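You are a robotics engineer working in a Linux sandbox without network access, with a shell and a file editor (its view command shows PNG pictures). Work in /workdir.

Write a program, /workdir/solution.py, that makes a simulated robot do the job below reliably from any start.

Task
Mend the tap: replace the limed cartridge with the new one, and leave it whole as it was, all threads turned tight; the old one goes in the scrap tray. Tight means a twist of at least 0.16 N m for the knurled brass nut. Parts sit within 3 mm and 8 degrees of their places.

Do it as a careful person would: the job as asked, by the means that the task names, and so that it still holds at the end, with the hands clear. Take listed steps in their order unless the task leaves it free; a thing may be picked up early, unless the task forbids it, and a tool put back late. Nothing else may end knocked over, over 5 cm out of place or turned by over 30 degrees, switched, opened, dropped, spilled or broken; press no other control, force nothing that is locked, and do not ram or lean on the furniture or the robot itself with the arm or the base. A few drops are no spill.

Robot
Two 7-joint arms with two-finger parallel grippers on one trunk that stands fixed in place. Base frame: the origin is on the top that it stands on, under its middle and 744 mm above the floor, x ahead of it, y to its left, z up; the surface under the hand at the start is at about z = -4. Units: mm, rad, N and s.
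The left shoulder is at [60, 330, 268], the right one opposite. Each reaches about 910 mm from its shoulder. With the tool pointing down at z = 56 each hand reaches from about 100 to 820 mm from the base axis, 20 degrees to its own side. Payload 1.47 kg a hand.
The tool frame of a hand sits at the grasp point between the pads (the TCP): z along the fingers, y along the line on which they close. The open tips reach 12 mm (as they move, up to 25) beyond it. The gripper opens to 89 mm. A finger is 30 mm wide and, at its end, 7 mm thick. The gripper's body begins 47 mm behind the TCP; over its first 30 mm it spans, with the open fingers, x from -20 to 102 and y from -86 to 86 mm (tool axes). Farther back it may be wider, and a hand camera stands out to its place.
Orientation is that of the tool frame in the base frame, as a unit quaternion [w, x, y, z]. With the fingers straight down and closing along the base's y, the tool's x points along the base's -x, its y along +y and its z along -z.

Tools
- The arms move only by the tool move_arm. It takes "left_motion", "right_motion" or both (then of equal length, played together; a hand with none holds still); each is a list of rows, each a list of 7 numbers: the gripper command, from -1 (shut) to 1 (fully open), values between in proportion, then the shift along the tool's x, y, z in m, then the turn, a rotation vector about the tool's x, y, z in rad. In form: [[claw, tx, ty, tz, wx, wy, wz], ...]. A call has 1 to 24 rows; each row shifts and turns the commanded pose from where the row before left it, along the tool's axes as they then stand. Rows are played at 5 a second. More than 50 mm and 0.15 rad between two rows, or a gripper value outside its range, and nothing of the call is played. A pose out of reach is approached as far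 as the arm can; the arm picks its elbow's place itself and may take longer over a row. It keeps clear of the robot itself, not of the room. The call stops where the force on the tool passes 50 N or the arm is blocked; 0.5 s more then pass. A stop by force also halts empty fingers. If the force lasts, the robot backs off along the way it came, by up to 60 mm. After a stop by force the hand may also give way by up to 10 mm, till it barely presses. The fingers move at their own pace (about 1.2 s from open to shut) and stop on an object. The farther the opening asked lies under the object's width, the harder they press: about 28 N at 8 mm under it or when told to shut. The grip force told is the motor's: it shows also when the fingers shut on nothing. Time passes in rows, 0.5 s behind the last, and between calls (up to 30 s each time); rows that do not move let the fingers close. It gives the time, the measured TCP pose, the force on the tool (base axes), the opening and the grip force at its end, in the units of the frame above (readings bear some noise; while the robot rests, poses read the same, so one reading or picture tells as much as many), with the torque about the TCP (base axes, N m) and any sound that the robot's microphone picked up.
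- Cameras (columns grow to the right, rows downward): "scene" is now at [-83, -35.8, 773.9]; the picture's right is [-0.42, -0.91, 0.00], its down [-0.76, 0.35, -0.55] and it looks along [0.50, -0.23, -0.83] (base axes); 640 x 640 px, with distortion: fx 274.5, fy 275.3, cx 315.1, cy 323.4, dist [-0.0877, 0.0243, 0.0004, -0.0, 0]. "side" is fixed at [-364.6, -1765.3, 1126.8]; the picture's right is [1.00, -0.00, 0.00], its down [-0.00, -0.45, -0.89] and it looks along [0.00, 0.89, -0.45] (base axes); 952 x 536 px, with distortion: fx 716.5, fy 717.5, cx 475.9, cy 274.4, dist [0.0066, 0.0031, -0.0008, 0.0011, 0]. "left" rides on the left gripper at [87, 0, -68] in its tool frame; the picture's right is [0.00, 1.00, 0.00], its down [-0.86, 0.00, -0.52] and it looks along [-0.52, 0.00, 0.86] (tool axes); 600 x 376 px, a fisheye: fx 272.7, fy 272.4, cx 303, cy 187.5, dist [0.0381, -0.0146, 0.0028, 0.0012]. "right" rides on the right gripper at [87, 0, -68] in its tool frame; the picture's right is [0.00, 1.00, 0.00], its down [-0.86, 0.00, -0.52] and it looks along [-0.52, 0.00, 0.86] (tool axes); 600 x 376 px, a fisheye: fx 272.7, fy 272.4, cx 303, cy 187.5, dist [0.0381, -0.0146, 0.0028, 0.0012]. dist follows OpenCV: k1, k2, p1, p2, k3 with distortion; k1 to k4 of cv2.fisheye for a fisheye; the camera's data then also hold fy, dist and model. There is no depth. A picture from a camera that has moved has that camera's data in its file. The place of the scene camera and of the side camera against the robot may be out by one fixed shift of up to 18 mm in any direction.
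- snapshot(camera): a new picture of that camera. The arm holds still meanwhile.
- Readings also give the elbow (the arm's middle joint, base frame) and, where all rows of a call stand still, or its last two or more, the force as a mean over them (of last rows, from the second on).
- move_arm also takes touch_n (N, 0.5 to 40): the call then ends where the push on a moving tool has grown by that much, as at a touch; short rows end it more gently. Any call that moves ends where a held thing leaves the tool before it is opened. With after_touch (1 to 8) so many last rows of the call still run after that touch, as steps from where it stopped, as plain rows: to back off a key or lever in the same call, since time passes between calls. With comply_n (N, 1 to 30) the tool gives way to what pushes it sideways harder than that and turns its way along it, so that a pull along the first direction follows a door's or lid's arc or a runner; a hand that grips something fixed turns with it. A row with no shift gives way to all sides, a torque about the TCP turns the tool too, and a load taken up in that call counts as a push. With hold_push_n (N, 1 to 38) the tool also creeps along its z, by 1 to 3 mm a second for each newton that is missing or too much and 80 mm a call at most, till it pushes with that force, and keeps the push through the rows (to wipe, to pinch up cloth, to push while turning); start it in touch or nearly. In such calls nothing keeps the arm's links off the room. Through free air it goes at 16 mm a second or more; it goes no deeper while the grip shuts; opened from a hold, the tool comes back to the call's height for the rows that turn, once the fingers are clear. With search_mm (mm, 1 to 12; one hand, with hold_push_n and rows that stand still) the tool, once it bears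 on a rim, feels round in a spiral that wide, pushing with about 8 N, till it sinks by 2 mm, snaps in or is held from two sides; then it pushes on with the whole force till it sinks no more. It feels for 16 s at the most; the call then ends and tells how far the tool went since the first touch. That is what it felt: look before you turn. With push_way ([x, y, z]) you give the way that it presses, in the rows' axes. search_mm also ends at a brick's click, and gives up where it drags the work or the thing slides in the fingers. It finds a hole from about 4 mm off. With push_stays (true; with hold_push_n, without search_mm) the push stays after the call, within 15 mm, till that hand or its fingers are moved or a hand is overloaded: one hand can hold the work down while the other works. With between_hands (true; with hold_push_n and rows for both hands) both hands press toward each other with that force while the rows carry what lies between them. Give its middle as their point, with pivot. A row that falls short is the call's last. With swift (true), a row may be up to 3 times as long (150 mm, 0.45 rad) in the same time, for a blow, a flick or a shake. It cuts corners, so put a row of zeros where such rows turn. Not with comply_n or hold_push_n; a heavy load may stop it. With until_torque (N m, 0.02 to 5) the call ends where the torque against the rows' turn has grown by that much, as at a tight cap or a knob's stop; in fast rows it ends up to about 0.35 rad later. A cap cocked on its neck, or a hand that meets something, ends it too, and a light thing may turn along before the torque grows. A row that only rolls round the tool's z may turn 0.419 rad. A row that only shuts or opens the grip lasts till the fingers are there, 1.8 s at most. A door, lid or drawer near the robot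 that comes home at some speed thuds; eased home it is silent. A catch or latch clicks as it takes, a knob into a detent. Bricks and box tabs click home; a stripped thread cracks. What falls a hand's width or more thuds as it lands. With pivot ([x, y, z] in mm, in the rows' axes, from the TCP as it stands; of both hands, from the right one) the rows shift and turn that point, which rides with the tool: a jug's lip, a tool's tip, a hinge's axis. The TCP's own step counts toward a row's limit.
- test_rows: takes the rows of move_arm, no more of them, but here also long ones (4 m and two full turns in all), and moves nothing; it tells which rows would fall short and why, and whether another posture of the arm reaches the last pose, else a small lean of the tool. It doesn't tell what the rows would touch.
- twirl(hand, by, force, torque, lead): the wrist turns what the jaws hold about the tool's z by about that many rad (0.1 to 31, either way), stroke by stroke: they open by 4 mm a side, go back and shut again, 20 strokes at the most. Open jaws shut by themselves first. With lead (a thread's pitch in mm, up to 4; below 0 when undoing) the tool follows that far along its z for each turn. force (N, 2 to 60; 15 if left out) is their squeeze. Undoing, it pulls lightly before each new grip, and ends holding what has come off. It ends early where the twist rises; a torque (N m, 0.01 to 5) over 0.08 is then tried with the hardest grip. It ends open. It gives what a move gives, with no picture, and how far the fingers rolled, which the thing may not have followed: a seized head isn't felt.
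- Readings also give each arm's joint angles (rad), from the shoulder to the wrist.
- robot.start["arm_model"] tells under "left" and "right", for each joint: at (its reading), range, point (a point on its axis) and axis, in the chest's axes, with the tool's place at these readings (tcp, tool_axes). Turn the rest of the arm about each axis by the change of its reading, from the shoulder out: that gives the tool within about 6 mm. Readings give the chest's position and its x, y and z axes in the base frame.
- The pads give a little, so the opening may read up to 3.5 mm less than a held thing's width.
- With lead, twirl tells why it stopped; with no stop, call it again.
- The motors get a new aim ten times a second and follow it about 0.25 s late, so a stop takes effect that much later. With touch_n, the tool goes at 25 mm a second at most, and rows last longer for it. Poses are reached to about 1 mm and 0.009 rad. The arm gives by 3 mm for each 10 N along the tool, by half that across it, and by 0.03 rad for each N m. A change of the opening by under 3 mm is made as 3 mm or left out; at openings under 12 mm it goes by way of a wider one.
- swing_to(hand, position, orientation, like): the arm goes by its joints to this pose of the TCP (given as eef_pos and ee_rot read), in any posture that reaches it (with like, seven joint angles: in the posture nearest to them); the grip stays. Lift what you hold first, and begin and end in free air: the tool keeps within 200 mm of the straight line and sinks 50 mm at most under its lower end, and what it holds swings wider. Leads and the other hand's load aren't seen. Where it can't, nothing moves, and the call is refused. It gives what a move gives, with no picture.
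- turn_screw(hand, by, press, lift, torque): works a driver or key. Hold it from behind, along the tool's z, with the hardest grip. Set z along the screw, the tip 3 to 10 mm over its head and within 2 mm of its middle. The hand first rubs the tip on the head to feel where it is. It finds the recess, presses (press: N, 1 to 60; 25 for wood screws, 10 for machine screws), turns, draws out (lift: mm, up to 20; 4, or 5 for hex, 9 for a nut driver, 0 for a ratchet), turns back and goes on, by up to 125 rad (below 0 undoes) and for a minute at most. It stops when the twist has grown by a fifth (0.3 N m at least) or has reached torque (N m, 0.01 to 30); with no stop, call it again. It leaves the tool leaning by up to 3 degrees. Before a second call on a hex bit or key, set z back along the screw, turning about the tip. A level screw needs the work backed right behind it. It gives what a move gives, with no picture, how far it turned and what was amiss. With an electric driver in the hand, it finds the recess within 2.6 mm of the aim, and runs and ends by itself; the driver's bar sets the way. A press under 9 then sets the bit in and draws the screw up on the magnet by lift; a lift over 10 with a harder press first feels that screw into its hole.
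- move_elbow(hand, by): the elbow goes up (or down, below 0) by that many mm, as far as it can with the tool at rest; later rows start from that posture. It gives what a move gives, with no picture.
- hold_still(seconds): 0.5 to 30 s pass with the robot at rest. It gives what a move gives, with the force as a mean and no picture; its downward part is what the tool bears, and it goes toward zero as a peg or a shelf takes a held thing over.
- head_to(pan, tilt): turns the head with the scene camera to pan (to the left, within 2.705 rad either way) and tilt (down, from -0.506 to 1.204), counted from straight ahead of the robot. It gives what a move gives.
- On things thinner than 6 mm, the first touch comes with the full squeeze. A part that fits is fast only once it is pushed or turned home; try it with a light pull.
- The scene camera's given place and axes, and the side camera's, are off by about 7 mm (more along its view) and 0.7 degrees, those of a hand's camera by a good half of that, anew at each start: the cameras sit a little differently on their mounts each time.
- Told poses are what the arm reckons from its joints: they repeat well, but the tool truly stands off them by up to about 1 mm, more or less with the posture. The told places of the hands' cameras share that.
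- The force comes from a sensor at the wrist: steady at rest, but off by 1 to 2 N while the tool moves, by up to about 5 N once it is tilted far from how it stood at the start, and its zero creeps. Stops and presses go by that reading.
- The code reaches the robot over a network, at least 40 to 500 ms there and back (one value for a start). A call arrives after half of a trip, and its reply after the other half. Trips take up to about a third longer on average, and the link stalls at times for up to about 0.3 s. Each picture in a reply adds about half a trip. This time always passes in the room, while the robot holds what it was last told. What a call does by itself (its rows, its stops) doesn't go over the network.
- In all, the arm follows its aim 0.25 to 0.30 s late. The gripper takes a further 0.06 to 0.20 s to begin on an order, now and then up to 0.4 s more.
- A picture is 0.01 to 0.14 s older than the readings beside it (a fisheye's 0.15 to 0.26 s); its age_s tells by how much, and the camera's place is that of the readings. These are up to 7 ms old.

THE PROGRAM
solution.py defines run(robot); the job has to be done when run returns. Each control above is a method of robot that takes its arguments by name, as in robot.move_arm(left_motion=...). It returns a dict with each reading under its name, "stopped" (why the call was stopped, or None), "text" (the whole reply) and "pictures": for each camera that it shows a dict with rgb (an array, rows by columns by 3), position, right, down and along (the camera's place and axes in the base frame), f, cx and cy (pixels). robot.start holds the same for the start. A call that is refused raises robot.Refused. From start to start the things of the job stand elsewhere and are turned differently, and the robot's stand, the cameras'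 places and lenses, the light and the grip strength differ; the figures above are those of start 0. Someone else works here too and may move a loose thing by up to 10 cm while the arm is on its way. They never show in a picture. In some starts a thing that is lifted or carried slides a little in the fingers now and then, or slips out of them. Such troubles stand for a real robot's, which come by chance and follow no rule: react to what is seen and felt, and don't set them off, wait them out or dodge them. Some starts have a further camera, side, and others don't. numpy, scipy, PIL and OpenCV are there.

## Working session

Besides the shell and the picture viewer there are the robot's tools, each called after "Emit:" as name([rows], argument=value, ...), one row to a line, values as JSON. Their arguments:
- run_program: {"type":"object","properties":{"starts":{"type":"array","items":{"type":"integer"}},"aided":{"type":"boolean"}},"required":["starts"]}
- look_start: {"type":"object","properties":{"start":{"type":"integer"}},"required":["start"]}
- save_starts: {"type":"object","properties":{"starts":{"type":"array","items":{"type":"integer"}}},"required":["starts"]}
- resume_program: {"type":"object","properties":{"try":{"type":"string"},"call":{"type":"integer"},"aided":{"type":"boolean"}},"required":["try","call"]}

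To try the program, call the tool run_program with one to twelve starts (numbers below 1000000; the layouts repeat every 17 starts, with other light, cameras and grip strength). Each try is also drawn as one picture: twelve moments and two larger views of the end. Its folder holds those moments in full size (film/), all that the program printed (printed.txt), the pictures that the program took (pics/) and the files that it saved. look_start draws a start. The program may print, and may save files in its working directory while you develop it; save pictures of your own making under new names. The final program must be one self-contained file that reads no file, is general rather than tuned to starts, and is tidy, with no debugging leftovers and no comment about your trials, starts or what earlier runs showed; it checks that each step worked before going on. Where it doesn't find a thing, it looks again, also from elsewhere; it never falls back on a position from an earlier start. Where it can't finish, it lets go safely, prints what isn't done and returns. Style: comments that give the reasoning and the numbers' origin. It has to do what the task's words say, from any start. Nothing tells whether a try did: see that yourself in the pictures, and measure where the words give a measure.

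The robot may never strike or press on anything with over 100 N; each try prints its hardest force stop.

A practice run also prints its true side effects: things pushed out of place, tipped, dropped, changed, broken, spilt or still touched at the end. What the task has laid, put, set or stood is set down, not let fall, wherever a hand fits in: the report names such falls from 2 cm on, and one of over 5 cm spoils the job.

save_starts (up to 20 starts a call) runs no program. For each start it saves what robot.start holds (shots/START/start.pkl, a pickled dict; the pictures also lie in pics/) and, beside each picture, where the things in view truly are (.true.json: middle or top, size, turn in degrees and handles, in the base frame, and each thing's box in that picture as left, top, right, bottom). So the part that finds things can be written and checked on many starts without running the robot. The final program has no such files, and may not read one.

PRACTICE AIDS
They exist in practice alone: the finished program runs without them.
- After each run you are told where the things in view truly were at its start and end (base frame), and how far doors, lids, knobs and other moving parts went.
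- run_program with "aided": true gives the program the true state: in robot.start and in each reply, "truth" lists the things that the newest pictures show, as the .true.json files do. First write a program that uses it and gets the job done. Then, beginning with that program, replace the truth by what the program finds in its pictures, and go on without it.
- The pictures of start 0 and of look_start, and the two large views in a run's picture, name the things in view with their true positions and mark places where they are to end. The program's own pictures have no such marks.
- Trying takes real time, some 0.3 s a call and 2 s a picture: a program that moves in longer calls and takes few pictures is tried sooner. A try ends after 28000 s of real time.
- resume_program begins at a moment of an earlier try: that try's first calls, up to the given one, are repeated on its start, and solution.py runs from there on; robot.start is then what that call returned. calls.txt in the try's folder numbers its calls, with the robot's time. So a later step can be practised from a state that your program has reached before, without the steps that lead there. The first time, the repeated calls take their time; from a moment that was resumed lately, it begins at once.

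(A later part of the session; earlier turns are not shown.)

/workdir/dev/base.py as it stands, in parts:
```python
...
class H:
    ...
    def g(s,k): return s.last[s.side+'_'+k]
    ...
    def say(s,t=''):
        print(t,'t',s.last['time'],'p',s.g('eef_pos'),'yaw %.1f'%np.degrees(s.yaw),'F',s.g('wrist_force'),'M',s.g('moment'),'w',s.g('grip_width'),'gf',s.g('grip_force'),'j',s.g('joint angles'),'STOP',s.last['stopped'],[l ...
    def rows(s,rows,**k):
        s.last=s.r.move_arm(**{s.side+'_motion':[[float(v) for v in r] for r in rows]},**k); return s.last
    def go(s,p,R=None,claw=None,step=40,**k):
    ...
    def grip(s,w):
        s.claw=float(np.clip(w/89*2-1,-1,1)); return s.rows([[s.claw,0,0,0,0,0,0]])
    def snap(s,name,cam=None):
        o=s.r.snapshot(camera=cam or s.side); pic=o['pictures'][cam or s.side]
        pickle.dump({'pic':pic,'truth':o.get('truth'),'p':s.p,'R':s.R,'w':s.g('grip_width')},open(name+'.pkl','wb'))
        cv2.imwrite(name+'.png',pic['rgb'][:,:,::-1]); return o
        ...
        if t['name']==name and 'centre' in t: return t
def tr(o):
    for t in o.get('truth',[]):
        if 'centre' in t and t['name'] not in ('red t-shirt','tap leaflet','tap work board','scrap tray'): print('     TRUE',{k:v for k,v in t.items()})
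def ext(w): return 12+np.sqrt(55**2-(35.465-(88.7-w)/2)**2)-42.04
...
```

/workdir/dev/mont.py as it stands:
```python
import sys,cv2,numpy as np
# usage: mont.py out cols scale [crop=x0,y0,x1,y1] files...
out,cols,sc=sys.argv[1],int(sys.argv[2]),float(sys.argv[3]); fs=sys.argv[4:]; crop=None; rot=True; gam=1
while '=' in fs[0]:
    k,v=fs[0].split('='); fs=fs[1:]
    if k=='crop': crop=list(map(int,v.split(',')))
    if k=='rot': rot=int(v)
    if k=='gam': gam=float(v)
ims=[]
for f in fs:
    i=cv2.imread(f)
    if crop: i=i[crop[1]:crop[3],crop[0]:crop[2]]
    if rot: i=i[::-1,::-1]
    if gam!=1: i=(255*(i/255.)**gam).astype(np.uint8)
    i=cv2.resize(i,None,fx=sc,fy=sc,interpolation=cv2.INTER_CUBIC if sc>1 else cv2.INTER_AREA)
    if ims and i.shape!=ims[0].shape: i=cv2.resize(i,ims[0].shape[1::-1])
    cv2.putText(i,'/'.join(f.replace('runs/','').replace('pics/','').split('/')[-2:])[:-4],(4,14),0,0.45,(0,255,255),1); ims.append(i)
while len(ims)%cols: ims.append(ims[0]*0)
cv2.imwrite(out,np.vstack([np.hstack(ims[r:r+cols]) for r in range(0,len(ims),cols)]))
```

```bash
cd /workdir; d=$(ls -d runs/*|tail -1); grep -v "new cart\|tap body" $d/printed.txt | sed 's/j \[[^]]*\]//'; tail -3 $d/calls.txt; python3 dev/mont.py /tmp/a.png 4 1.5 crop=150,20,450,360 $d/r?.png $d/s?.png
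```

```text
 t 5.0 p [298.8, -233.3, 195.7] yaw 103.5 F [0.0, 0.7, 1.0] M [-0.14, -0.05, 0.02] w 88.7 gf 0.1  STOP None []
grip t 11.2 p [265.5, -102.3, 151.3] yaw 13.9 F [-0.4, 0.8, 0.5] M [0.02, -0.02, 0.0] w 32.0 gf 28.0  STOP None []
 t 13.2 p [265.4, -103.0, 184.4] yaw 13.9 F [-0.1, 0.0, -0.3] M [-0.01, -0.03, 0.0] w 32.0 gf 27.7  STOP None ['heard: pop']
     TRUE {'name': 'chrome tap cover', 'centre': [265.0, -102.0, 100.0], 'size': [56.0, 56.0, 44.0], 'yaw': -76.0, 'tilt': 0, 'foot_top_z': [78.0, 122.0]}
     TRUE {'name': 'black tap lever', 'centre': [237.0, -110.0, 173.0], 'size': [32.0, 91.0, 25.0], 'yaw': -76.0, 'tilt': 0, 'foot_top_z': [161.0, 186.0]}
     TRUE {'name': 'limed cartridge', 'centre': [266.0, -102.0, 107.0], 'size': [30.0, 30.0, 78.0], 'yaw': -76.0, 'tilt': 1, 'foot_top_z': [68.0, 147.0]}
     TRUE {'name': 'chrome tap cover', 'centre': [265.0, -102.0, 100.0], 'size': [56.0, 56.0, 44.0], 'yaw': -76.0, 'tilt': 0, 'foot_top_z': [78.0, 122.0]}
     TRUE {'name': 'black tap lever', 'centre': [237.0, -109.0, 196.0], 'size': [32.0, 91.0, 25.0], 'yaw': -75.0, 'tilt': 1, 'foot_top_z': [183.0, 209.0]}
     TRUE {'name': 'limed cartridge', 'centre': [266.0, -102.0, 107.0], 'size': [30.0, 30.0, 78.0], 'yaw': -76.0, 'tilt': 1, 'foot_top_z': [68.0, 147.0]}
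 t 18.7 p [236.1, 159.0, 48.1] yaw 13.9 F [-0.2, 0.1, -0.4] M [-0.01, -0.03, 0.0] w 32.0 gf 27.8  STOP None []
     TRUE {'name': 'chrome tap cover', 'centre': [265.0, -102.0, 100.0], 'size': [56.0, 56.0, 44.0], 'yaw': -76.0, 'tilt': 0, 'foot_top_z': [78.0, 122.0]}
     TRUE {'name': 'black tap lever', 'centre': [208.0, 152.0, 37.0], 'size': [32.0, 91.0, 25.0], 'yaw': -76.0, 'tilt': 0, 'foot_top_z': [24.0, 50.0]}
     TRUE {'name': 'limed cartridge', 'centre': [266.0, -102.0, 107.0], 'size': [30.0, 30.0, 78.0], 'yaw': -76.0, 'tilt': 1, 'foot_top_z': [68.0, 147.0]}
touch t 21.4 p [236.8, 157.9, 33.1] yaw 13.9 F [-0.1, -0.1, 0.1] M [-0.02, -0.04, 0.0] w 32.0 gf 27.7  STOP stopped in row 10 (left hand): the force on the tool changed by as much as was asked; the commanded pose now lies on the row's line, as far along as the tool got ["stopped in row 10 (left hand): the force on the tool changed by as much as was asked; the commanded pose now lies on the row's line, as far along as the tool got"]
 t 23.3 p [235.7, 158.3, 33.3] yaw 13.9 F [0.2, 0.0, 0.0] M [-0.01, -0.04, 0.0] w 32.0 gf 28.0  STOP None []
 t 24.5 p [235.6, 158.2, 32.5] yaw 13.9 F [-0.2, 0.0, 0.0] M [-0.01, -0.02, 0.0] w 46.1 gf 0.1  STOP None []
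     TRUE {'name': 'chrome tap cover', 'centre': [265.0, -102.0, 100.0], 'size': [56.0, 56.0, 44.0], 'yaw': -76.0, 'tilt': 0, 'foot_top_z': [78.0, 122.0]}
     TRUE {'name': 'black tap lever', 'centre': [207.0, 151.0, 21.0], 'size': [32.0, 91.0, 25.0], 'yaw': -76.0, 'tilt': 0, 'foot_top_z': [8.0, 33.0]}
     TRUE {'name': 'limed cartridge', 'centre': [266.0, -102.0, 107.0], 'size': [30.0, 30.0, 78.0], 'yaw': -76.0, 'tilt': 1, 'foot_top_z': [68.0, 147.0]}
grip t 33.8 p [266.3, -101.7, 114.5] yaw 14.4 F [-0.4, 0.0, 0.7] M [-0.01, -0.04, 0.0] w 55.6 gf 26.9  STOP None []
pull t 34.9 p [266.3, -101.7, 114.5] yaw 14.4 F [0.6, -2.0, -4.7] M [-0.06, -0.06, 0.0] w 55.6 gf 27.2  STOP None []
pull t 36.0 p [266.2, -101.6, 114.6] yaw 14.4 F [1.4, -3.3, -9.3] M [-0.1, -0.09, 0.0] w 55.6 gf 27.1  STOP None []
pull t 37.0 p [266.4, -101.5, 120.8] yaw 14.4 F [0.0, 0.1, -0.3] M [-0.02, 0.0, 0.0] w 55.6 gf 27.1  STOP None ['heard: pop']
pull t 38.0 p [266.1, -101.6, 122.6] yaw 14.4 F [0.0, 0.0, -0.1] M [-0.01, 0.0, -0.01] w 55.6 gf 27.1  STOP None []
pull t 39.0 p [265.5, -102.1, 124.4] yaw 14.4 F [-0.1, 0.0, -0.2] M [-0.01, -0.03, -0.01] w 55.6 gf 26.4  STOP None []
     TRUE {'name': 'knurled brass nut', 'centre': [265.0, -102.0, 99.0], 'size': [47.0, 47.0, 36.0], 'yaw': -76.0, 'tilt': 0, 'foot_top_z': [81.0, 117.0]}
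     TRUE {'name': 'chrome tap cover', 'centre': [265.0, -102.0, 110.0], 'size': [56.0, 56.0, 44.0], 'yaw': -76.0, 'tilt': 0, 'foot_top_z': [88.0, 132.0]}
     TRUE {'name': 'black tap lever', 'centre': [207.0, 151.0, 21.0], 'size': [32.0, 91.0, 25.0], 'yaw': -76.0, 'tilt': 0, 'foot_top_z': [8.0, 33.0]}
     TRUE {'name': 'limed cartridge', 'centre': [266.0, -102.0, 107.0], 'size': [30.0, 30.0, 78.0], 'yaw': -76.0, 'tilt': 1, 'foot_top_z': [68.0, 147.0]}
     TRUE {'name': 'knurled brass nut', 'centre': [265.0, -102.0, 99.0], 'size': [47.0, 47.0, 36.0], 'yaw': -76.0, 'tilt': 0, 'foot_top_z': [81.0, 117.0]}
     TRUE {'name': 'chrome tap cover', 'centre': [265.0, -102.0, 110.0], 'size': [56.0, 56.0, 44.0], 'yaw': -76.0, 'tilt': 0, 'foot_top_z': [88.0, 132.0]}
     TRUE {'name': 'black tap lever', 'centre': [207.0, 151.0, 21.0], 'size': [32.0, 91.0, 25.0], 'yaw': -76.0, 'tilt': 0, 'foot_top_z': [8.0, 33.0]}
     TRUE {'name': 'limed cartridge', 'centre': [266.0, -102.0, 107.0], 'size': [30.0, 30.0, 78.0], 'yaw': -76.0, 'tilt': 1, 'foot_top_z': [68.0, 147.0]}
30 39.0 s move_arm
31 39.1 s snapshot
32 39.2 s snapshot
```

View /tmp/a.png

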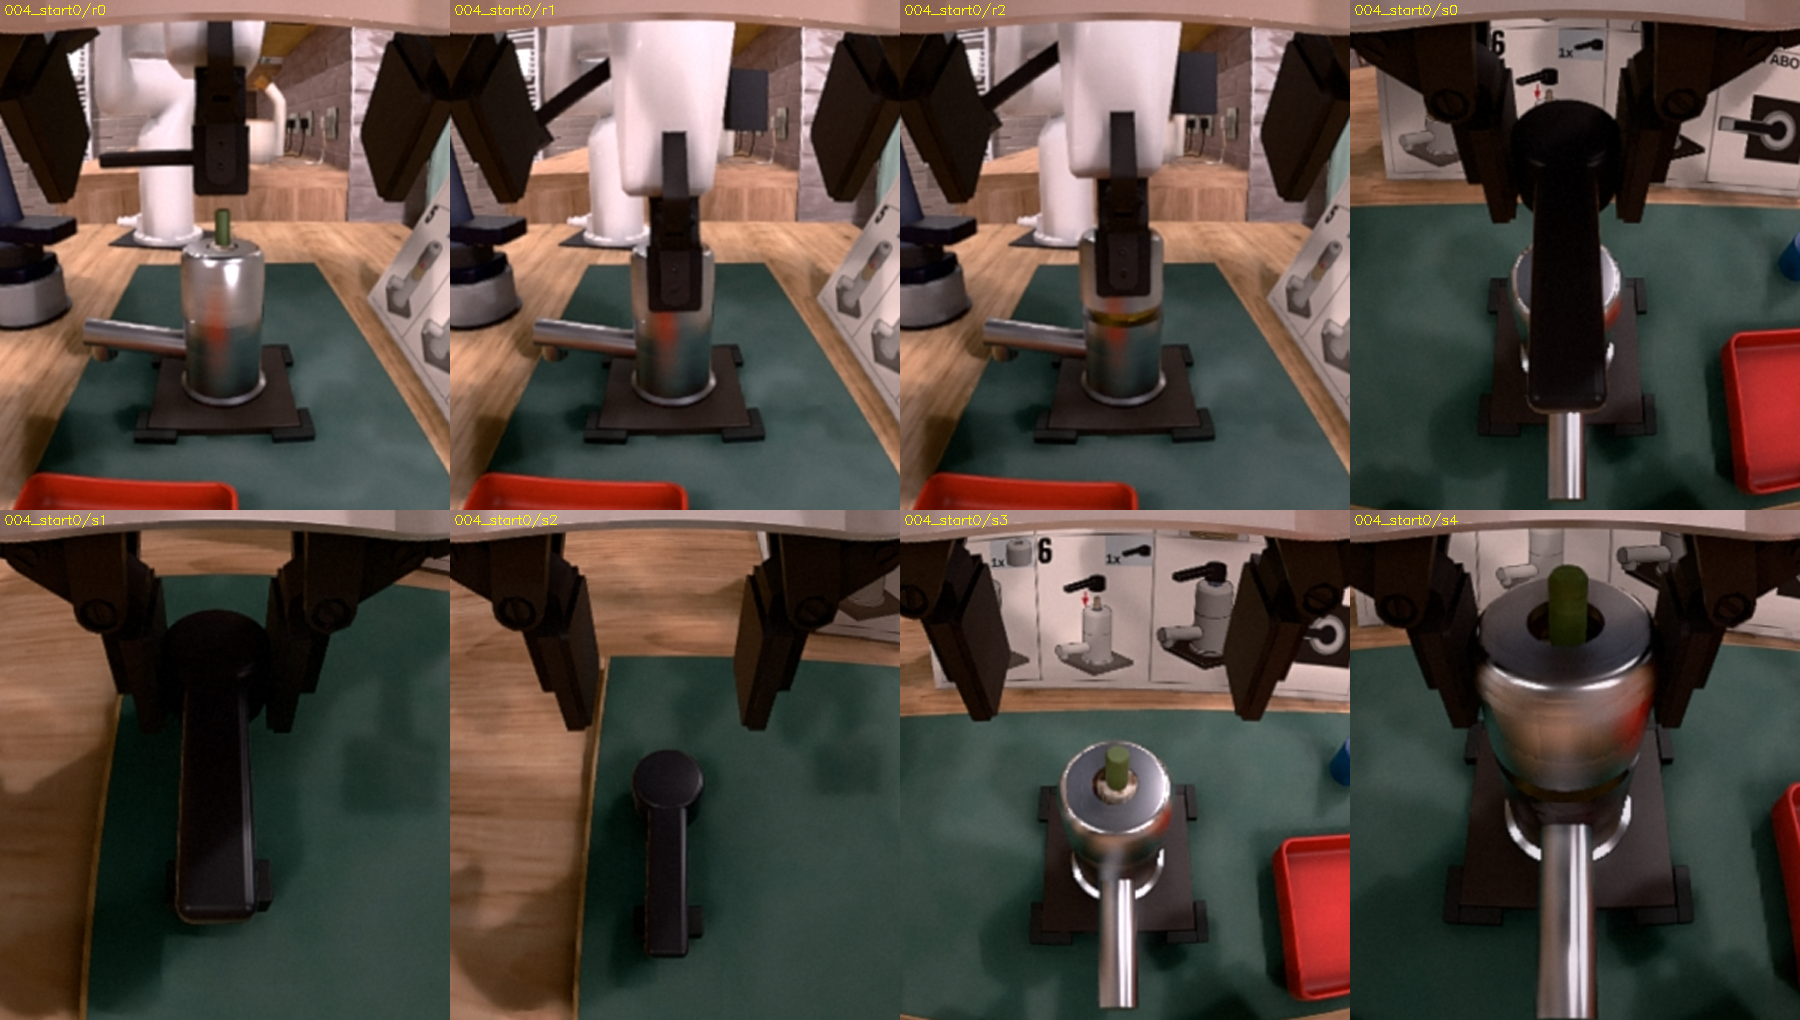

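```bash
cd /workdir; sed -i "s/'tap work board','scrap tray'): print('     TRUE',{k:v for k,v in t.items()})/'tap work board','scrap tray') and (not only or any(w in t['name'] for w in only)): print('     TRUE',t['name'],t['centre'],t.get('size'),t.get('yaw'),t.get('tilt'),t.get('foot_top_z'))/; s/^def tr(o):/def tr(o,*only):/" dev/base.py
cat > dev/e4.py <<'E'
def run(robot):
    L=H(robot,'left'); Rt=H(robot,'right'); L.claw=-1
    L.last=robot.hold_still(seconds=0.5); Rt.last=L.last
    L.go(ax+z*190,R,step=10); L.say(); tr(Rt.snap('r0'),'nut','ring')
    P=ax+u*180+f*85
    L.go(P+z*190,R); L.go(P+z*44,R); L.say(); tr(L.snap('s0'),'cover')
    L.go(P+z*25,R,step=2,touch_n=3); L.say('touch'); 
    L.grip(72); L.say(); L.go(P+z*110,R); tr(L.snap('s1'),'cover'); L.go(P+z*190,R)
    L.go(ax+z*180,R); L.grip(60);  L.snap('s2')
    L.go(ax+z*(80+ext(47)),R); L.snap('s3'); L.grip(0); L.say('grip'); Rt.snap('r1')
    for i in range(3):
        L.last=robot.twirl(hand='left',by=-3.14,force=30,lead=-2); L.say('twirl'); print(L.last['text']); tr(L.snap('s%d'%(4+i)),'nut','ring','limed','body')
    tr(Rt.snap('r2'))
E
cat dev/base.py dev/e4.py > solution.py
```

```text
(no output)
```

Emit:
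resume_program(try="004_start0", call=32, aided=true)

```text
start 0: the program ran to its end; ended at 129 s after 25 calls; force stops 0; side effects: none; picture: runs/005_start0/film.png
truly, at the start (base frame, mm): new cartridge middle [382.0, -273.0, 47.0], turned 80.0 degrees; chrome tap cover middle [266.0, -102.0, 100.0], turned -76.0 degrees; black tap lever middle [237.0, -110.0, 140.0], turned -76.0 degrees; scrap tray top [258.0, -275.0, 12.0], turned -76.0 degrees; tap leaflet middle [528.0, -71.0, 129.0], turned -78.0 degrees; basin tap body middle [241.0, -108.0, 50.0], turned -76.0 degrees; tap work board middle [275.0, -100.0, 9.0], turned -76.0 degrees; red t-shirt middle [378.0, -714.0, 28.0], its own corners (two of the hem, then the upper outer ends) [[302.0, -738.0, -3.0], [370.0, -712.0, -3.0], [449.0, -797.0, -3.0], [305.0, -653.0, -3.0]], the middle of its top edge [464.0, -715.0, 1.0], 21% lying open; scrap tray middle [258.0, -275.0, 21.0], turned -76.0 degrees
truly, at the end (base frame, mm): new cartridge middle [382.0, -273.0, 47.0], turned 80.0 degrees; knurled brass nut middle [265.0, -102.0, 102.0], turned 104.0 degrees; chrome tap cover middle [304.0, 93.0, 30.0], turned -76.0 degrees; black tap lever middle [207.0, 151.0, 21.0], turned -76.0 degrees; limed cartridge middle [266.0, -102.0, 107.0], turned -76.0 degrees; scrap tray top [258.0, -275.0, 12.0], turned -76.0 degrees; basin tap body middle [241.0, -108.0, 50.0], turned -76.0 degrees; tap work board middle [275.0, -100.0, 9.0], turned -76.0 degrees; scrap tray middle [258.0, -275.0, 21.0], turned -76.0 degrees; tap leaflet middle [528.0, -71.0, 129.0], turned -78.0 degrees
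 [-0.03, 0.9, 0.96]
right_moment: [-0.18, -0.06, 0.02]
right_grip_width: 88.7
right_grip_force: 0.1
right_joint angles: [-0.311, -0.565, 0.122, 2.724, 0.696, 1.401, 0.843]
right_elbow: [-46.1, -288.8, 543.0]
chest position: [-0.0, 0.0, 268.1]
chest axes: [[1.0, 0.0, 0.0], [0.0, 1.0, 0.0], [0.0, 0.0, 1.0]]
head pan, tilt: [-0.436, 0.988]
fingers rolled: -3.142
strokes: 2
     TRUE knurled brass nut [265.0, -102.0, 101.0] [47.0, 47.0, 36.0] -75.0 0 [83.0, 119.0]
     TRUE limed cartridge [266.0, -102.0, 107.0] [30.0, 30.0, 78.0] -76.0 1 [68.0, 147.0]
     TRUE basin tap body [241.0, -108.0, 50.0] [100.0, 150.0, 84.0] -76.0 0 [8.0, 92.0]
twirl t 128.3 p [265.6, -102.7, 114.3] yaw -106.5 F [-0.2, -0.1, 0.1] M [0.01, -0.02, 0.0] w 70.0 gf 0.0 j [0.977, 0.185, 0.154, 2.166, -0.038, 0.792, 2.438] STOP None ['fingers rolled: -3.142', 'strokes: 3']
time: 128.3
left_eef_pos: [265.6, -102.7, 114.3]
left_ee_rot: [-0.001, 0.801, 0.598, 0.0]
left_wrist_force: [-0.2, -0.1, 0.1]
left_mean force: [-0.13, -0.12, 0.11]
left_moment: [0.01, -0.02, 0.0]
left_grip_width: 70.0
left_grip_force: 0.0
left_joint angles: [0.977, 0.185, 0.154, 2.166, -0.038, 0.792, 2.438]
left_elbow: [111.8, 238.9, 546.1]
right_eef_pos: [299.0, -233.6, 196.0]
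right_ee_rot: [-0.212, 0.737, -0.581, -0.272]
right_wrist_force: [0.0, 0.9, 1.1]
right_mean force: [0.07, 0.89, 1.07]
right_moment: [-0.18, -0.05, 0.03]
right_grip_width: 88.7
right_grip_force: 0.1
right_joint angles: [-0.311, -0.565, 0.122, 2.724, 0.696, 1.401, 0.843]
right_elbow: [-46.1, -288.8, 543.0]
chest position: [-0.0, 0.0, 268.1]
chest axes: [[1.0, 0.0, 0.0], [0.0, 1.0, 0.0], [0.0, 0.0, 1.0]]
head pan, tilt: [-0.436, 0.988]
fingers rolled: -3.142
strokes: 3
     TRUE knurled brass nut [265.0, -102.0, 102.0] [47.0, 47.0, 36.0] 104.0 0 [84.0, 120.0]
     TRUE limed cartridge [266.0, -102.0, 107.0] [30.0, 30.0, 78.0] -76.0 1 [68.0, 147.0]
     TRUE basin tap body [241.0, -108.0, 50.0] [100.0, 150.0, 84.0] -76.0 0 [8.0, 92.0]
     TRUE new cartridge [382.0, -273.0, 47.0] [30.0, 30.0, 78.0] 80.0 0 [8.0, 87.0]
     TRUE knurled brass nut [265.0, -102.0, 102.0] [47.0, 47.0, 36.0] 104.0 0 [84.0, 120.0]
     TRUE chrome tap cover [304.0, 93.0, 30.0] [56.0, 56.0, 44.0] -76.0 0 [8.0, 52.0]
     TRUE black tap lever [207.0, 151.0, 21.0] [32.0, 91.0, 25.0] -76.0 0 [8.0, 33.0]
     TRUE limed cartridge [266.0, -102.0, 107.0] [30.0, 30.0, 78.0] -76.0 1 [68.0, 147.0]
     TRUE basin tap body [241.0, -108.0, 50.0] [100.0, 150.0, 84.0] -76.0 0 [8.0, 92.0]
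```

```bash
cd /workdir; d=$(ls -d runs/*|tail -1); echo $d; grep -v "^right\|^chest\|^left_\|^head" $d/printed.txt ; tail -3 $d/calls.txt; python3 dev/mont.py /tmp/a.png 4 1.5 crop=150,20,450,360 $d/r?.png $d/s?.png
```

```text
runs/005_start0
 t 42.5 p [265.5, -101.7, 199.0] yaw 13.9 F [-0.1, -0.1, -0.1] M [0.01, -0.01, 0.0] w 55.6 gf 26.7 j [0.719, 0.063, 0.415, 2.058, -0.033, 1.026, -1.747] STOP None []
     TRUE knurled brass nut [265.0, -102.0, 99.0] [47.0, 47.0, 36.0] -76.0 0 [81.0, 117.0]
 t 45.7 p [304.1, 91.9, 52.2] yaw 13.8 F [-0.1, 0.0, -0.3] M [0.0, -0.02, -0.01] w 55.6 gf 26.6 j [0.571, -0.061, 0.208, 2.704, 0.019, 0.504, -2.14] STOP None []
     TRUE chrome tap cover [303.0, 92.0, 38.0] [56.0, 56.0, 44.0] -76.0 0 [16.0, 60.0]
touch t 47.6 p [304.5, 93.0, 44.5] yaw 13.9 F [-0.3, -0.2, 0.7] M [0.01, -0.01, 0.01] w 55.6 gf 27.2 j [0.567, -0.038, 0.204, 2.716, 0.024, 0.461, -2.149] STOP stopped in row 6 (left hand): the force on the tool changed by as much as was asked; the commanded pose now lies on the row's line, as far along as the tool got ["stopped in row 6 (left hand): the force on the tool changed by as much as was asked; the commanded pose now lies on the row's line, as far along as the tool got"]
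 t 48.8 p [304.5, 93.0, 44.4] yaw 13.9 F [-0.1, -0.1, 0.2] M [0.01, -0.01, 0.01] w 71.6 gf 0.0 j [0.567, -0.038, 0.204, 2.716, 0.024, 0.461, -2.149] STOP None []
     TRUE chrome tap cover [304.0, 93.0, 30.0] [56.0, 56.0, 44.0] -76.0 0 [8.0, 52.0]
grip t 58.6 p [265.3, -102.0, 111.8] yaw 14.0 F [-2.3, 1.9, 1.3] M [-0.03, -0.04, 0.02] w 46.8 gf 27.1 j [0.724, 0.202, 0.412, 2.171, -0.115, 0.789, -1.686] STOP None []
twirl t 78.0 p [266.0, -101.8, 112.8] yaw -166.4 F [-0.1, -0.1, 0.0] M [0.02, -0.01, 0.0] w 70.0 gf 0.0 j [0.983, 0.185, 0.145, 2.173, -0.037, 0.785, 1.388] STOP None ['fingers rolled: -3.142', 'strokes: 3']
time: 78.0
fingers rolled: -3.142
strokes: 3
     TRUE knurled brass nut [265.0, -102.0, 100.0] [47.0, 47.0, 36.0] 105.0 0 [82.0, 118.0]
     TRUE limed cartridge [266.0, -102.0, 107.0] [30.0, 30.0, 78.0] -76.0 1 [68.0, 147.0]
     TRUE basin tap body [241.0, -108.0, 50.0] [100.0, 150.0, 84.0] -76.0 0 [8.0, 92.0]
twirl t 97.8 p [265.9, -101.9, 113.6] yaw -106.5 F [-0.1, -0.2, 0.2] M [0.03, -0.02, 0.0] w 70.0 gf 0.1 j [1.026, 0.183, 0.103, 2.169, -0.026, 0.791, 2.428] STOP None ['fingers rolled: -3.142', 'strokes: 2']
time: 97.8
fingers rolled: -3.142
strokes: 2
     TRUE knurled brass nut [265.0, -102.0, 101.0] [47.0, 47.0, 36.0] -75.0 0 [83.0, 119.0]
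     TRUE limed cartridge [266.0, -102.0, 107.0] [30.0, 30.0, 78.0] -76.0 1 [68.0, 147.0]
     TRUE basin tap body [241.0, -108.0, 50.0] [100.0, 150.0, 84.0] -76.0 0 [8.0, 92.0]
twirl t 128.3 p [265.6, -102.7, 114.3] yaw -106.5 F [-0.2, -0.1, 0.1] M [0.01, -0.02, 0.0] w 70.0 gf 0.0 j [0.977, 0.185, 0.154, 2.166, -0.038, 0.792, 2.438] STOP None ['fingers rolled: -3.142', 'strokes: 3']
time: 128.3
fingers rolled: -3.142
strokes: 3
     TRUE knurled brass nut [265.0, -102.0, 102.0] [47.0, 47.0, 36.0] 104.0 0 [84.0, 120.0]
     TRUE limed cartridge [266.0, -102.0, 107.0] [30.0, 30.0, 78.0] -76.0 1 [68.0, 147.0]
     TRUE basin tap body [241.0, -108.0, 50.0] [100.0, 150.0, 84.0] -76.0 0 [8.0, 92.0]
     TRUE new cartridge [382.0, -273.0, 47.0] [30.0, 30.0, 78.0] 80.0 0 [8.0, 87.0]
     TRUE knurled brass nut [265.0, -102.0, 102.0] [47.0, 47.0, 36.0] 104.0 0 [84.0, 120.0]
     TRUE chrome tap cover [304.0, 93.0, 30.0] [56.0, 56.0, 44.0] -76.0 0 [8.0, 52.0]
     TRUE black tap lever [207.0, 151.0, 21.0] [32.0, 91.0, 25.0] -76.0 0 [8.0, 33.0]
     TRUE limed cartridge [266.0, -102.0, 107.0] [30.0, 30.0, 78.0] -76.0 1 [68.0, 147.0]
     TRUE basin tap body [241.0, -108.0, 50.0] [100.0, 150.0, 84.0] -76.0 0 [8.0, 92.0]
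55 128.3 s twirl
56 128.4 s snapshot
57 128.5 s snapshot
```

View /tmp/a.png

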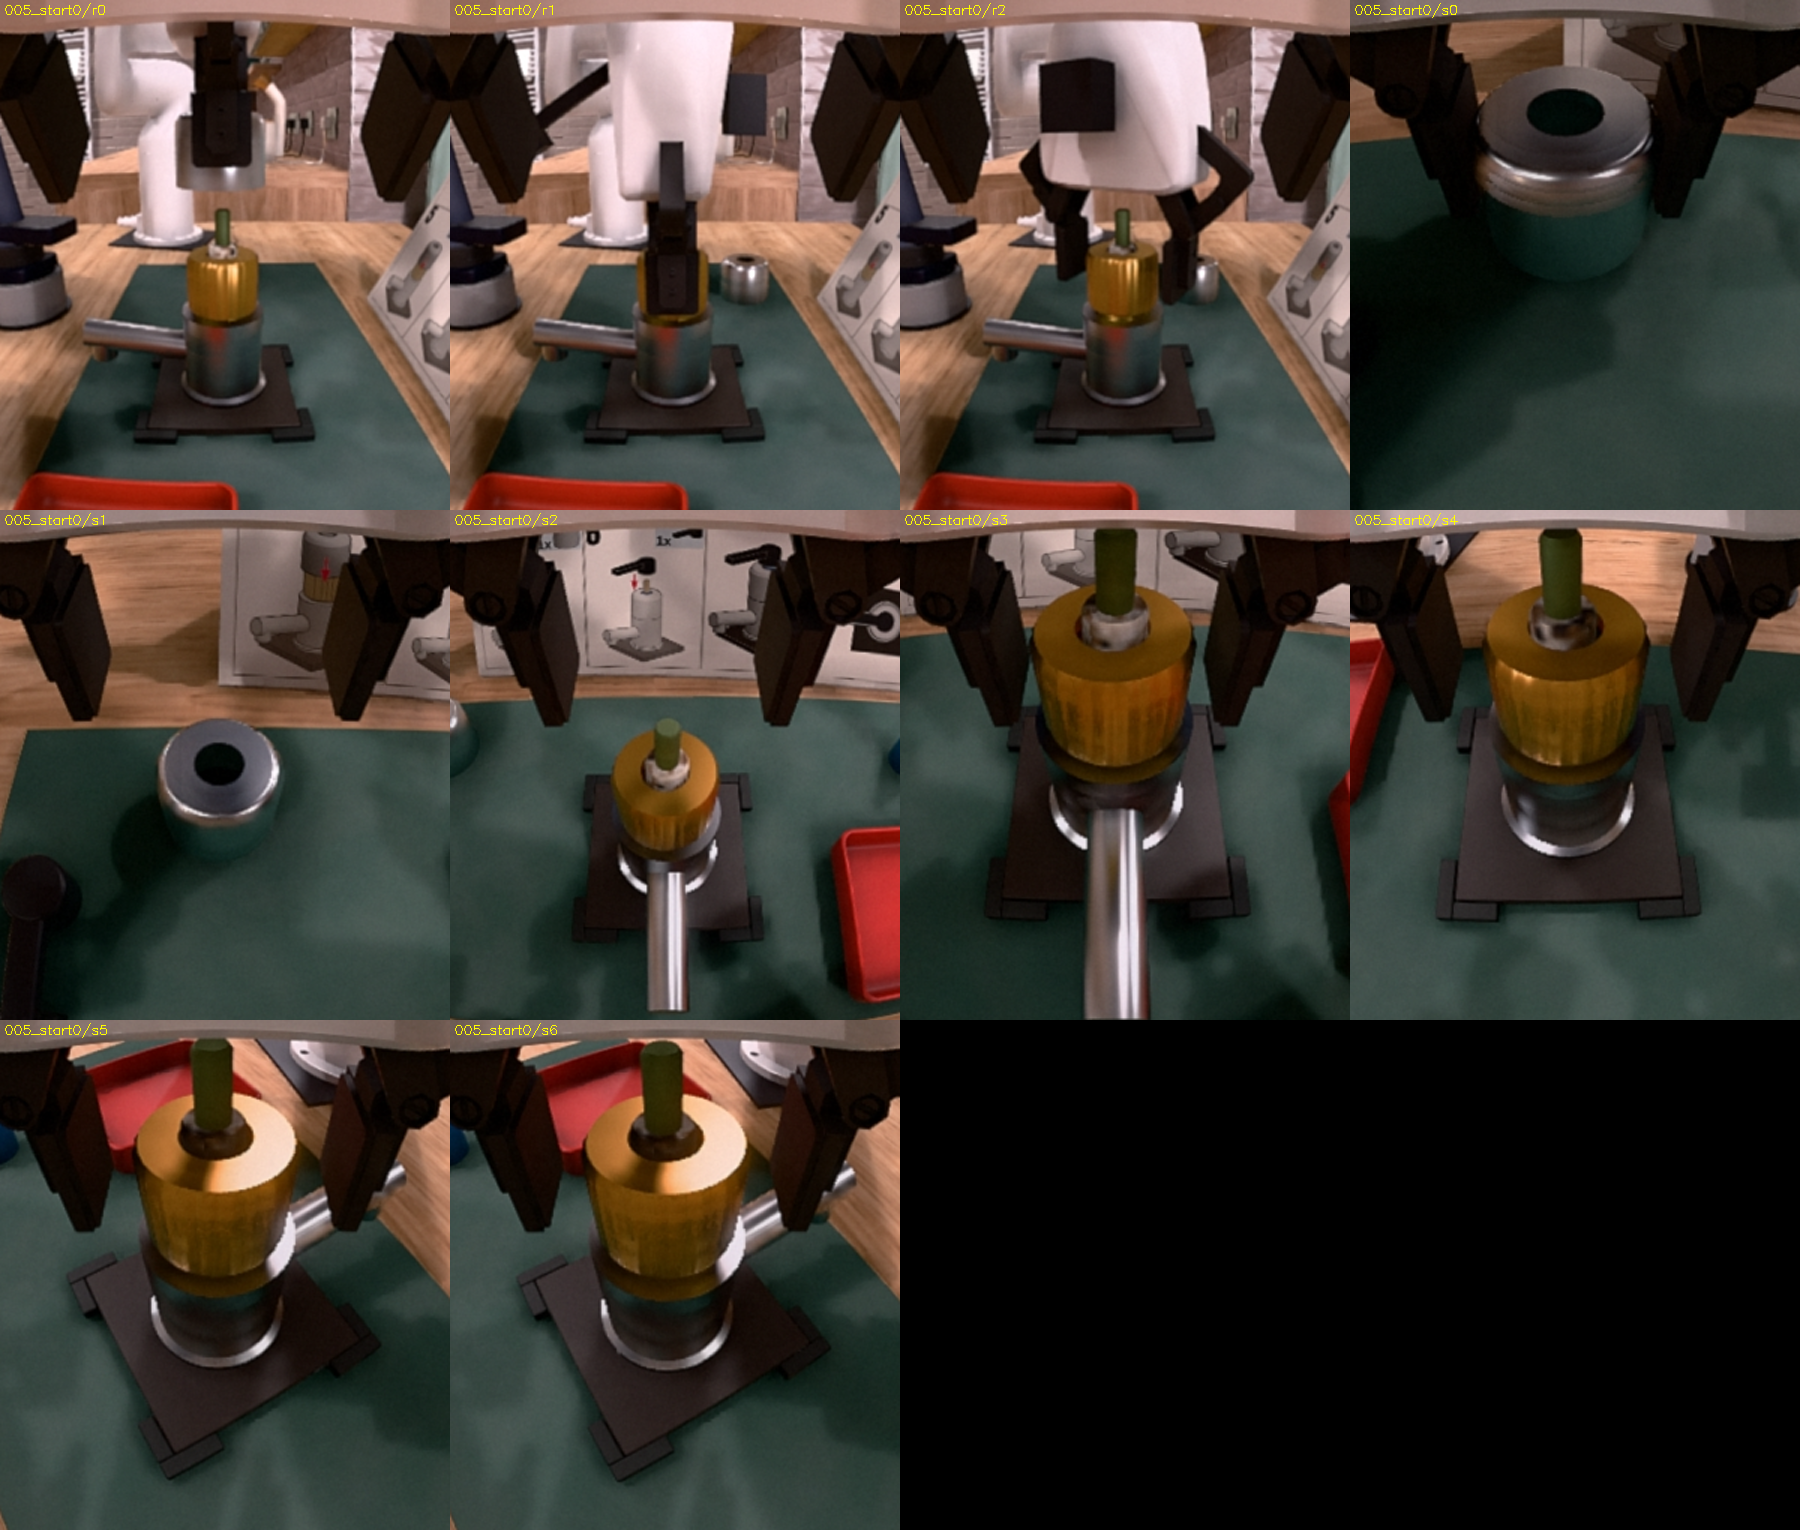

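```bash
cd /workdir; cat >> dev/base.py <<'E'
def roll(L,ang,dz=0,step=0.4,**k):
    n=int(np.ceil(abs(ang)/step)); return L.rows([[L.claw,0,0,dz/n/1000,0,0,ang/n]]*n,**k)
def roll_j7(L,j): return roll(L,L.g('joint angles')[6]-j)
E
cat > dev/e5.py <<'E'
def run(robot):
    L=H(robot,'left'); Rt=H(robot,'right'); L.claw=-1
    for i in range(8):
        L.last=robot.twirl(hand='left',by=-3.14,force=30,lead=-2); L.say('twirl');  tr(L.snap('t'),'nut','ring')
        if L.g('grip_width')<50: break
    L.go(L.p+z*75,step=5); L.say(); tr(Rt.snap('r0'),'nut','ring','limed')
    roll_j7(L,-1.75); L.go(ax+z*190,R); L.say(); L.snap('s0')
    P=ax+u*110+f*85
    L.go(P+z*190,R); L.go(P+z*44,R); L.say(); tr(L.snap('s1'),'nut')
    L.go(P+z*25,R,step=2,touch_n=3); L.say('touch'); 
    L.grip(60); L.say(); L.go(P+z*110,R); tr(L.snap('s2'),'nut'); L.go(P+z*190,R)
    L.go(ax+z*170,R); L.snap('s3'); L.go(ax+z*120,R); L.snap('s4')
E
cat dev/base.py dev/e5.py > solution.py
```

```text
(no output)
```

Emit:
resume_program(try="005_start0", call=57, aided=true)

```text
start 0: the program ran to its end; ended at 427 s after 33 calls; force stops 0; side effects: none; picture: runs/006_start0/film.png
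truly, at the start (base frame, mm): new cartridge middle [382.0, -273.0, 47.0], turned 80.0 degrees; chrome tap cover middle [266.0, -102.0, 100.0], turned -76.0 degrees; black tap lever middle [237.0, -110.0, 140.0], turned -76.0 degrees; scrap tray top [258.0, -275.0, 12.0], turned -76.0 degrees; tap leaflet middle [528.0, -71.0, 129.0], turned -78.0 degrees; basin tap body middle [241.0, -108.0, 50.0], turned -76.0 degrees; tap work board middle [275.0, -100.0, 9.0], turned -76.0 degrees; red t-shirt middle [378.0, -714.0, 28.0], its own corners (two of the hem, then the upper outer ends) [[302.0, -738.0, -3.0], [370.0, -712.0, -3.0], [449.0, -797.0, -3.0], [305.0, -653.0, -3.0]], the middle of its top edge [464.0, -715.0, 1.0], 21% lying open; scrap tray middle [258.0, -275.0, 21.0], turned -76.0 degrees
truly, at the end (base frame, mm): new cartridge middle [382.0, -273.0, 47.0], turned 80.0 degrees; red pressure ring middle [266.0, -102.0, 108.0], turned -60.0 degrees; knurled brass nut middle [321.0, 24.0, 26.0], turned 180.0 degrees; chrome tap cover middle [303.0, 94.0, 30.0], turned -76.0 degrees; black tap lever middle [207.0, 151.0, 21.0], turned -76.0 degrees; limed cartridge middle [265.0, -102.0, 107.0], turned -76.0 degrees; scrap tray top [258.0, -275.0, 12.0], turned -76.0 degrees; basin tap body middle [241.0, -108.0, 50.0], turned -76.0 degrees; tap work board middle [275.0, -100.0, 9.0], turned -76.0 degrees; scrap tray middle [258.0, -275.0, 21.0], turned -76.0 degrees; tap leaflet middle [528.0, -71.0, 129.0], turned -78.0 degrees
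]
twirl t 328.9 p [266.2, -100.7, 121.7] yaw -107.4 F [-0.3, -0.1, 0.1] M [-0.01, -0.04, 0.01] w 68.0 gf 0.0 j [0.84, 0.173, 0.293, 2.164, -0.075, 0.815, 2.447] STOP None ['fingers rolled: -3.142', 'strokes: 4']
     TRUE knurled brass nut [266.0, -102.0, 105.0] [47.0, 47.0, 36.0] 56.0 0 [87.0, 123.0]
twirl t 369.3 p [266.5, -101.5, 123.4] yaw -109.0 F [-0.3, -0.1, 0.0] M [0.0, -0.04, 0.01] w 68.0 gf 0.1 j [0.834, 0.176, 0.302, 2.154, -0.08, 0.829, 2.426] STOP None ['fingers rolled: -3.142', 'strokes: 4']
     TRUE knurled brass nut [266.0, -102.0, 105.0] [47.0, 47.0, 36.0] 56.0 0 [87.0, 123.0]
twirl t 409.0 p [266.0, -102.2, 124.3] yaw -110.8 F [-0.4, -0.2, 0.1] M [0.02, -0.05, 0.01] w 68.0 gf 0.0 j [0.833, 0.176, 0.307, 2.15, -0.087, 0.831, 2.403] STOP None ['fingers rolled: -3.142', 'strokes: 4']
     TRUE knurled brass nut [266.0, -102.0, 105.0] [47.0, 47.0, 36.0] 56.0 0 [87.0, 123.0]
 t 412.9 p [265.4, -101.9, 199.8] yaw -110.6 F [-0.3, -0.2, -0.7] M [0.03, -0.04, 0.01] w 45.5 gf 26.5 j [0.82, 0.068, 0.318, 2.047, -0.037, 1.042, 2.367] STOP None []
     TRUE red pressure ring [266.0, -102.0, 108.0] [29.0, 29.0, 11.0] -60.0 0 [102.0, 113.0]
     TRUE knurled brass nut [265.0, -102.0, 173.0] [47.0, 47.0, 36.0] 55.0 2 [154.0, 192.0]
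     TRUE limed cartridge [265.0, -102.0, 107.0] [30.0, 30.0, 78.0] -76.0 0 [68.0, 147.0]
 t 416.6 p [265.7, -102.2, 198.9] yaw 14.1 F [-0.3, -0.2, -0.6] M [0.02, -0.04, 0.0] w 45.5 gf 26.8 j [0.654, 0.065, 0.482, 2.059, -0.037, 1.023, -1.742] STOP None []
 t 419.6 p [321.6, 24.2, 52.9] yaw 14.0 F [1.1, 0.3, 1.9] M [-0.01, -0.06, 0.04] w 45.5 gf 26.9 j [0.524, 0.113, 0.333, 2.496, -0.073, 0.538, -1.979] STOP None []
     TRUE knurled brass nut [321.0, 24.0, 27.0] [47.0, 47.0, 36.0] 180.0 1 [8.0, 45.0]
touch t 420.7 p [320.9, 24.6, 52.8] yaw 13.9 F [-0.2, -0.2, 1.0] M [-0.03, -0.03, 0.01] w 45.5 gf 27.0 j [0.522, 0.113, 0.335, 2.494, -0.072, 0.541, -1.983] STOP stopped in row 2 (left hand): the force on the tool changed by as much as was asked; the commanded pose now lies on the row's line, as far along as the tool got ["stopped in row 2 (left hand): the force on the tool changed by as much as was asked; the commanded pose now lies on the row's line, as far along as the tool got"]
 t 421.9 p [320.9, 24.6, 52.7] yaw 13.9 F [-0.2, -0.1, 0.2] M [0.01, -0.02, 0.01] w 59.9 gf 0.0 j [0.522, 0.113, 0.335, 2.494, -0.072, 0.541, -1.983] STOP None []
     TRUE knurled brass nut [321.0, 24.0, 26.0] [47.0, 47.0, 36.0] 180.0 0 [8.0, 44.0]
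```

```bash
cd /workdir; d=$(ls -d runs/*|tail -1); echo $d; head -12 $d/printed.txt ; tail -1 $d/calls.txt; python3 dev/mont.py /tmp/a.png 3 1.5 crop=150,20,450,360 $d/r?.png $d/s?.png
```

```text
runs/006_start0
twirl t 159.5 p [266.1, -101.1, 115.8] yaw -106.4 F [-0.1, -0.1, 0.0] M [0.02, -0.02, 0.0] w 70.0 gf 0.1 j [0.935, 0.182, 0.194, 2.166, -0.042, 0.799, 2.44] STOP None ['fingers rolled: -3.142', 'strokes: 3']
     TRUE knurled brass nut [265.0, -102.0, 103.0] [47.0, 47.0, 36.0] -76.0 0 [85.0, 121.0]
twirl t 190.2 p [266.1, -100.8, 116.8] yaw -106.5 F [-0.2, -0.2, 0.0] M [0.02, -0.04, 0.01] w 70.0 gf 0.0 j [0.906, 0.173, 0.222, 2.178, -0.051, 0.787, 2.443] STOP None ['fingers rolled: -3.142', 'strokes: 3']
     TRUE knurled brass nut [265.0, -102.0, 104.0] [47.0, 47.0, 36.0] 104.0 0 [86.0, 122.0]
twirl t 220.9 p [265.7, -100.9, 117.8] yaw -106.7 F [-0.1, -0.1, 0.1] M [0.01, -0.02, 0.01] w 70.0 gf 0.1 j [0.887, 0.171, 0.246, 2.18, -0.066, 0.787, 2.454] STOP None ['fingers rolled: -3.142', 'strokes: 3']
     TRUE knurled brass nut [265.0, -102.0, 105.0] [47.0, 47.0, 36.0] -77.0 0 [87.0, 123.0]
twirl t 260.1 p [266.1, -101.9, 118.9] yaw -167.5 F [-0.2, 0.1, 0.1] M [-0.02, -0.02, 0.02] w 70.0 gf 0.0 j [0.771, 0.18, 0.363, 2.173, -0.093, 0.792, 1.41] STOP None ['fingers rolled: -3.124', 'strokes: 3']
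     TRUE knurled brass nut [266.0, -102.0, 105.0] [47.0, 47.0, 36.0] 56.0 0 [87.0, 123.0]
twirl t 288.9 p [266.0, -101.9, 120.8] yaw -109.1 F [-0.1, 0.0, 0.1] M [-0.01, -0.02, 0.01] w 68.0 gf 0.1 j [0.85, 0.171, 0.283, 2.173, -0.068, 0.796, 2.414] STOP None ['fingers rolled: -3.142', 'strokes: 3']
     TRUE knurled brass nut [266.0, -102.0, 105.0] [47.0, 47.0, 36.0] 56.0 0 [87.0, 123.0]
twirl t 328.9 p [266.2, -100.7, 121.7] yaw -107.4 F [-0.3, -0.1, 0.1] M [-0.01, -0.04, 0.01] w 68.0 gf 0.0 j [0.84, 0.173, 0.293, 2.164, -0.075, 0.815, 2.447] STOP None ['fingers rolled: -3.142', 'strokes: 4']
     TRUE knurled brass nut [266.0, -102.0, 105.0] [47.0, 47.0, 36.0] 56.0 0 [87.0, 123.0]
90 427.1 s snapshot
```

View /tmp/a.png

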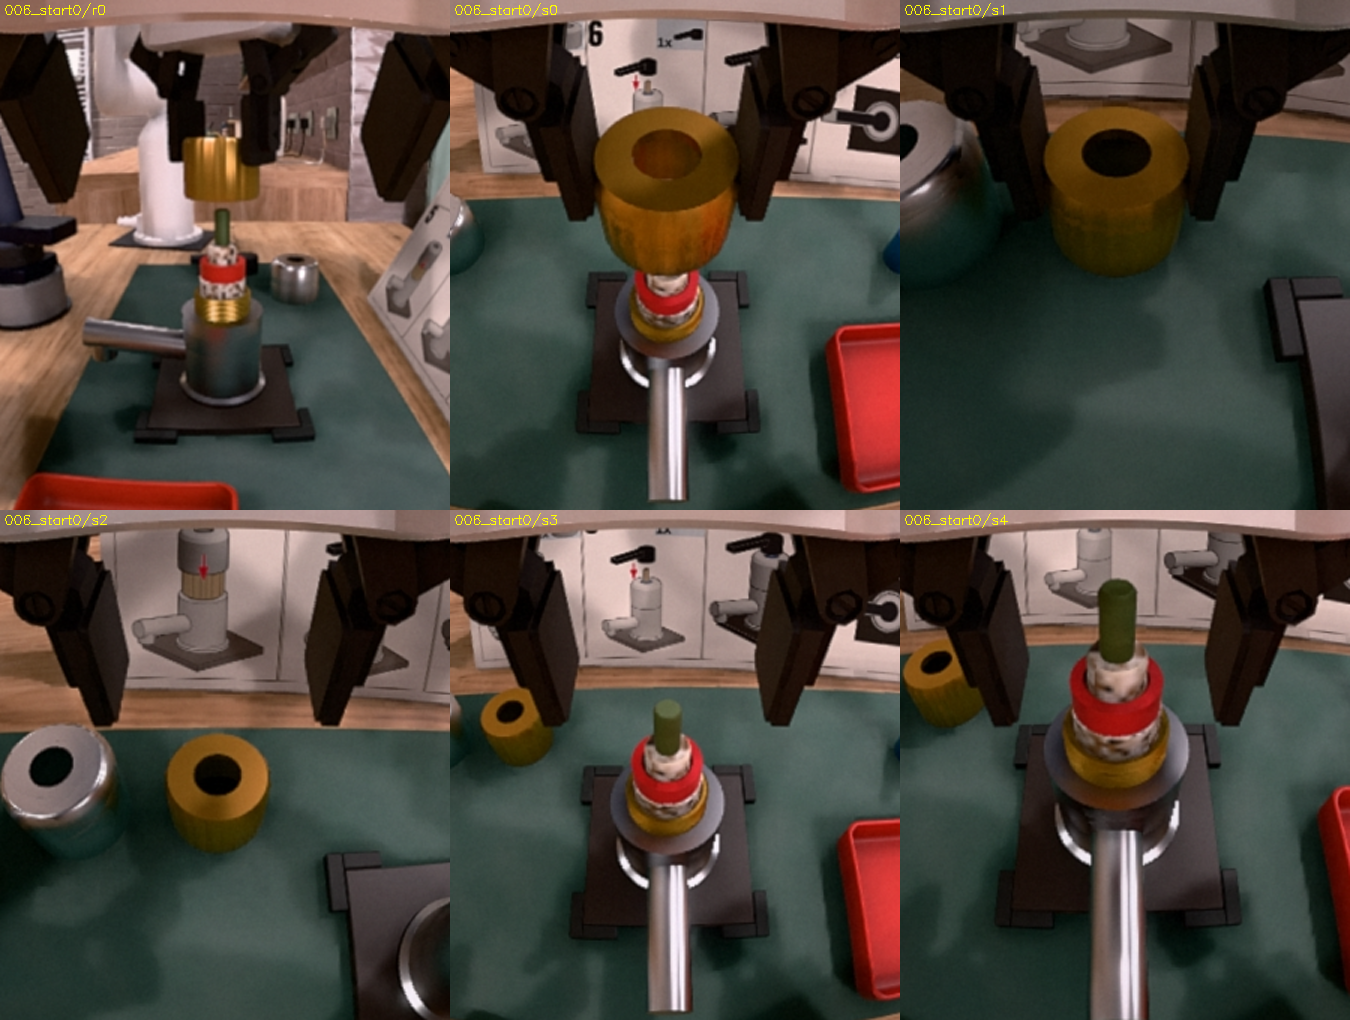

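```bash
cd /workdir; cat runs/005_start0/calls.txt | tail -12; cat > dev/e6.py <<'E'
def run(robot):
    L=H(robot,'left'); Rt=H(robot,'right')
    L.grip(60); roll_j7(L,-2.4); L.say()
    for k in range(5):
        L.grip(0); L.say('grip')
        for i in range(4):
            roll(L,-1.2,-1.2/np.pi); L.say('  roll'); 
        tr(L.snap('t'),'nut')
        L.rows([[L.claw,0,0,-0.0025,0,0,0]]); L.say('pull')
        if k==4: break
        L.rows([[L.claw,0,0,0.0025,0,0,0]]); L.grip(58); roll(L,4.8)
    tr(L.snap('t'),'nut')
    for i in range(3):
        L.rows([[L.claw,0,0,-0.002,0,0,0]]); L.say('pull')
    tr(L.snap('t'),'nut')
E
cat dev/base.py dev/e6.py > solution.py
```

```text
46 55.5 s snapshot
47 56.5 s move_arm
48 56.6 s snapshot
49 58.6 s move_arm
50 58.7 s snapshot
51 78.0 s twirl
52 78.1 s snapshot
53 97.8 s twirl
54 97.9 s snapshot
55 128.3 s twirl
56 128.4 s snapshot
57 128.5 s snapshot
```

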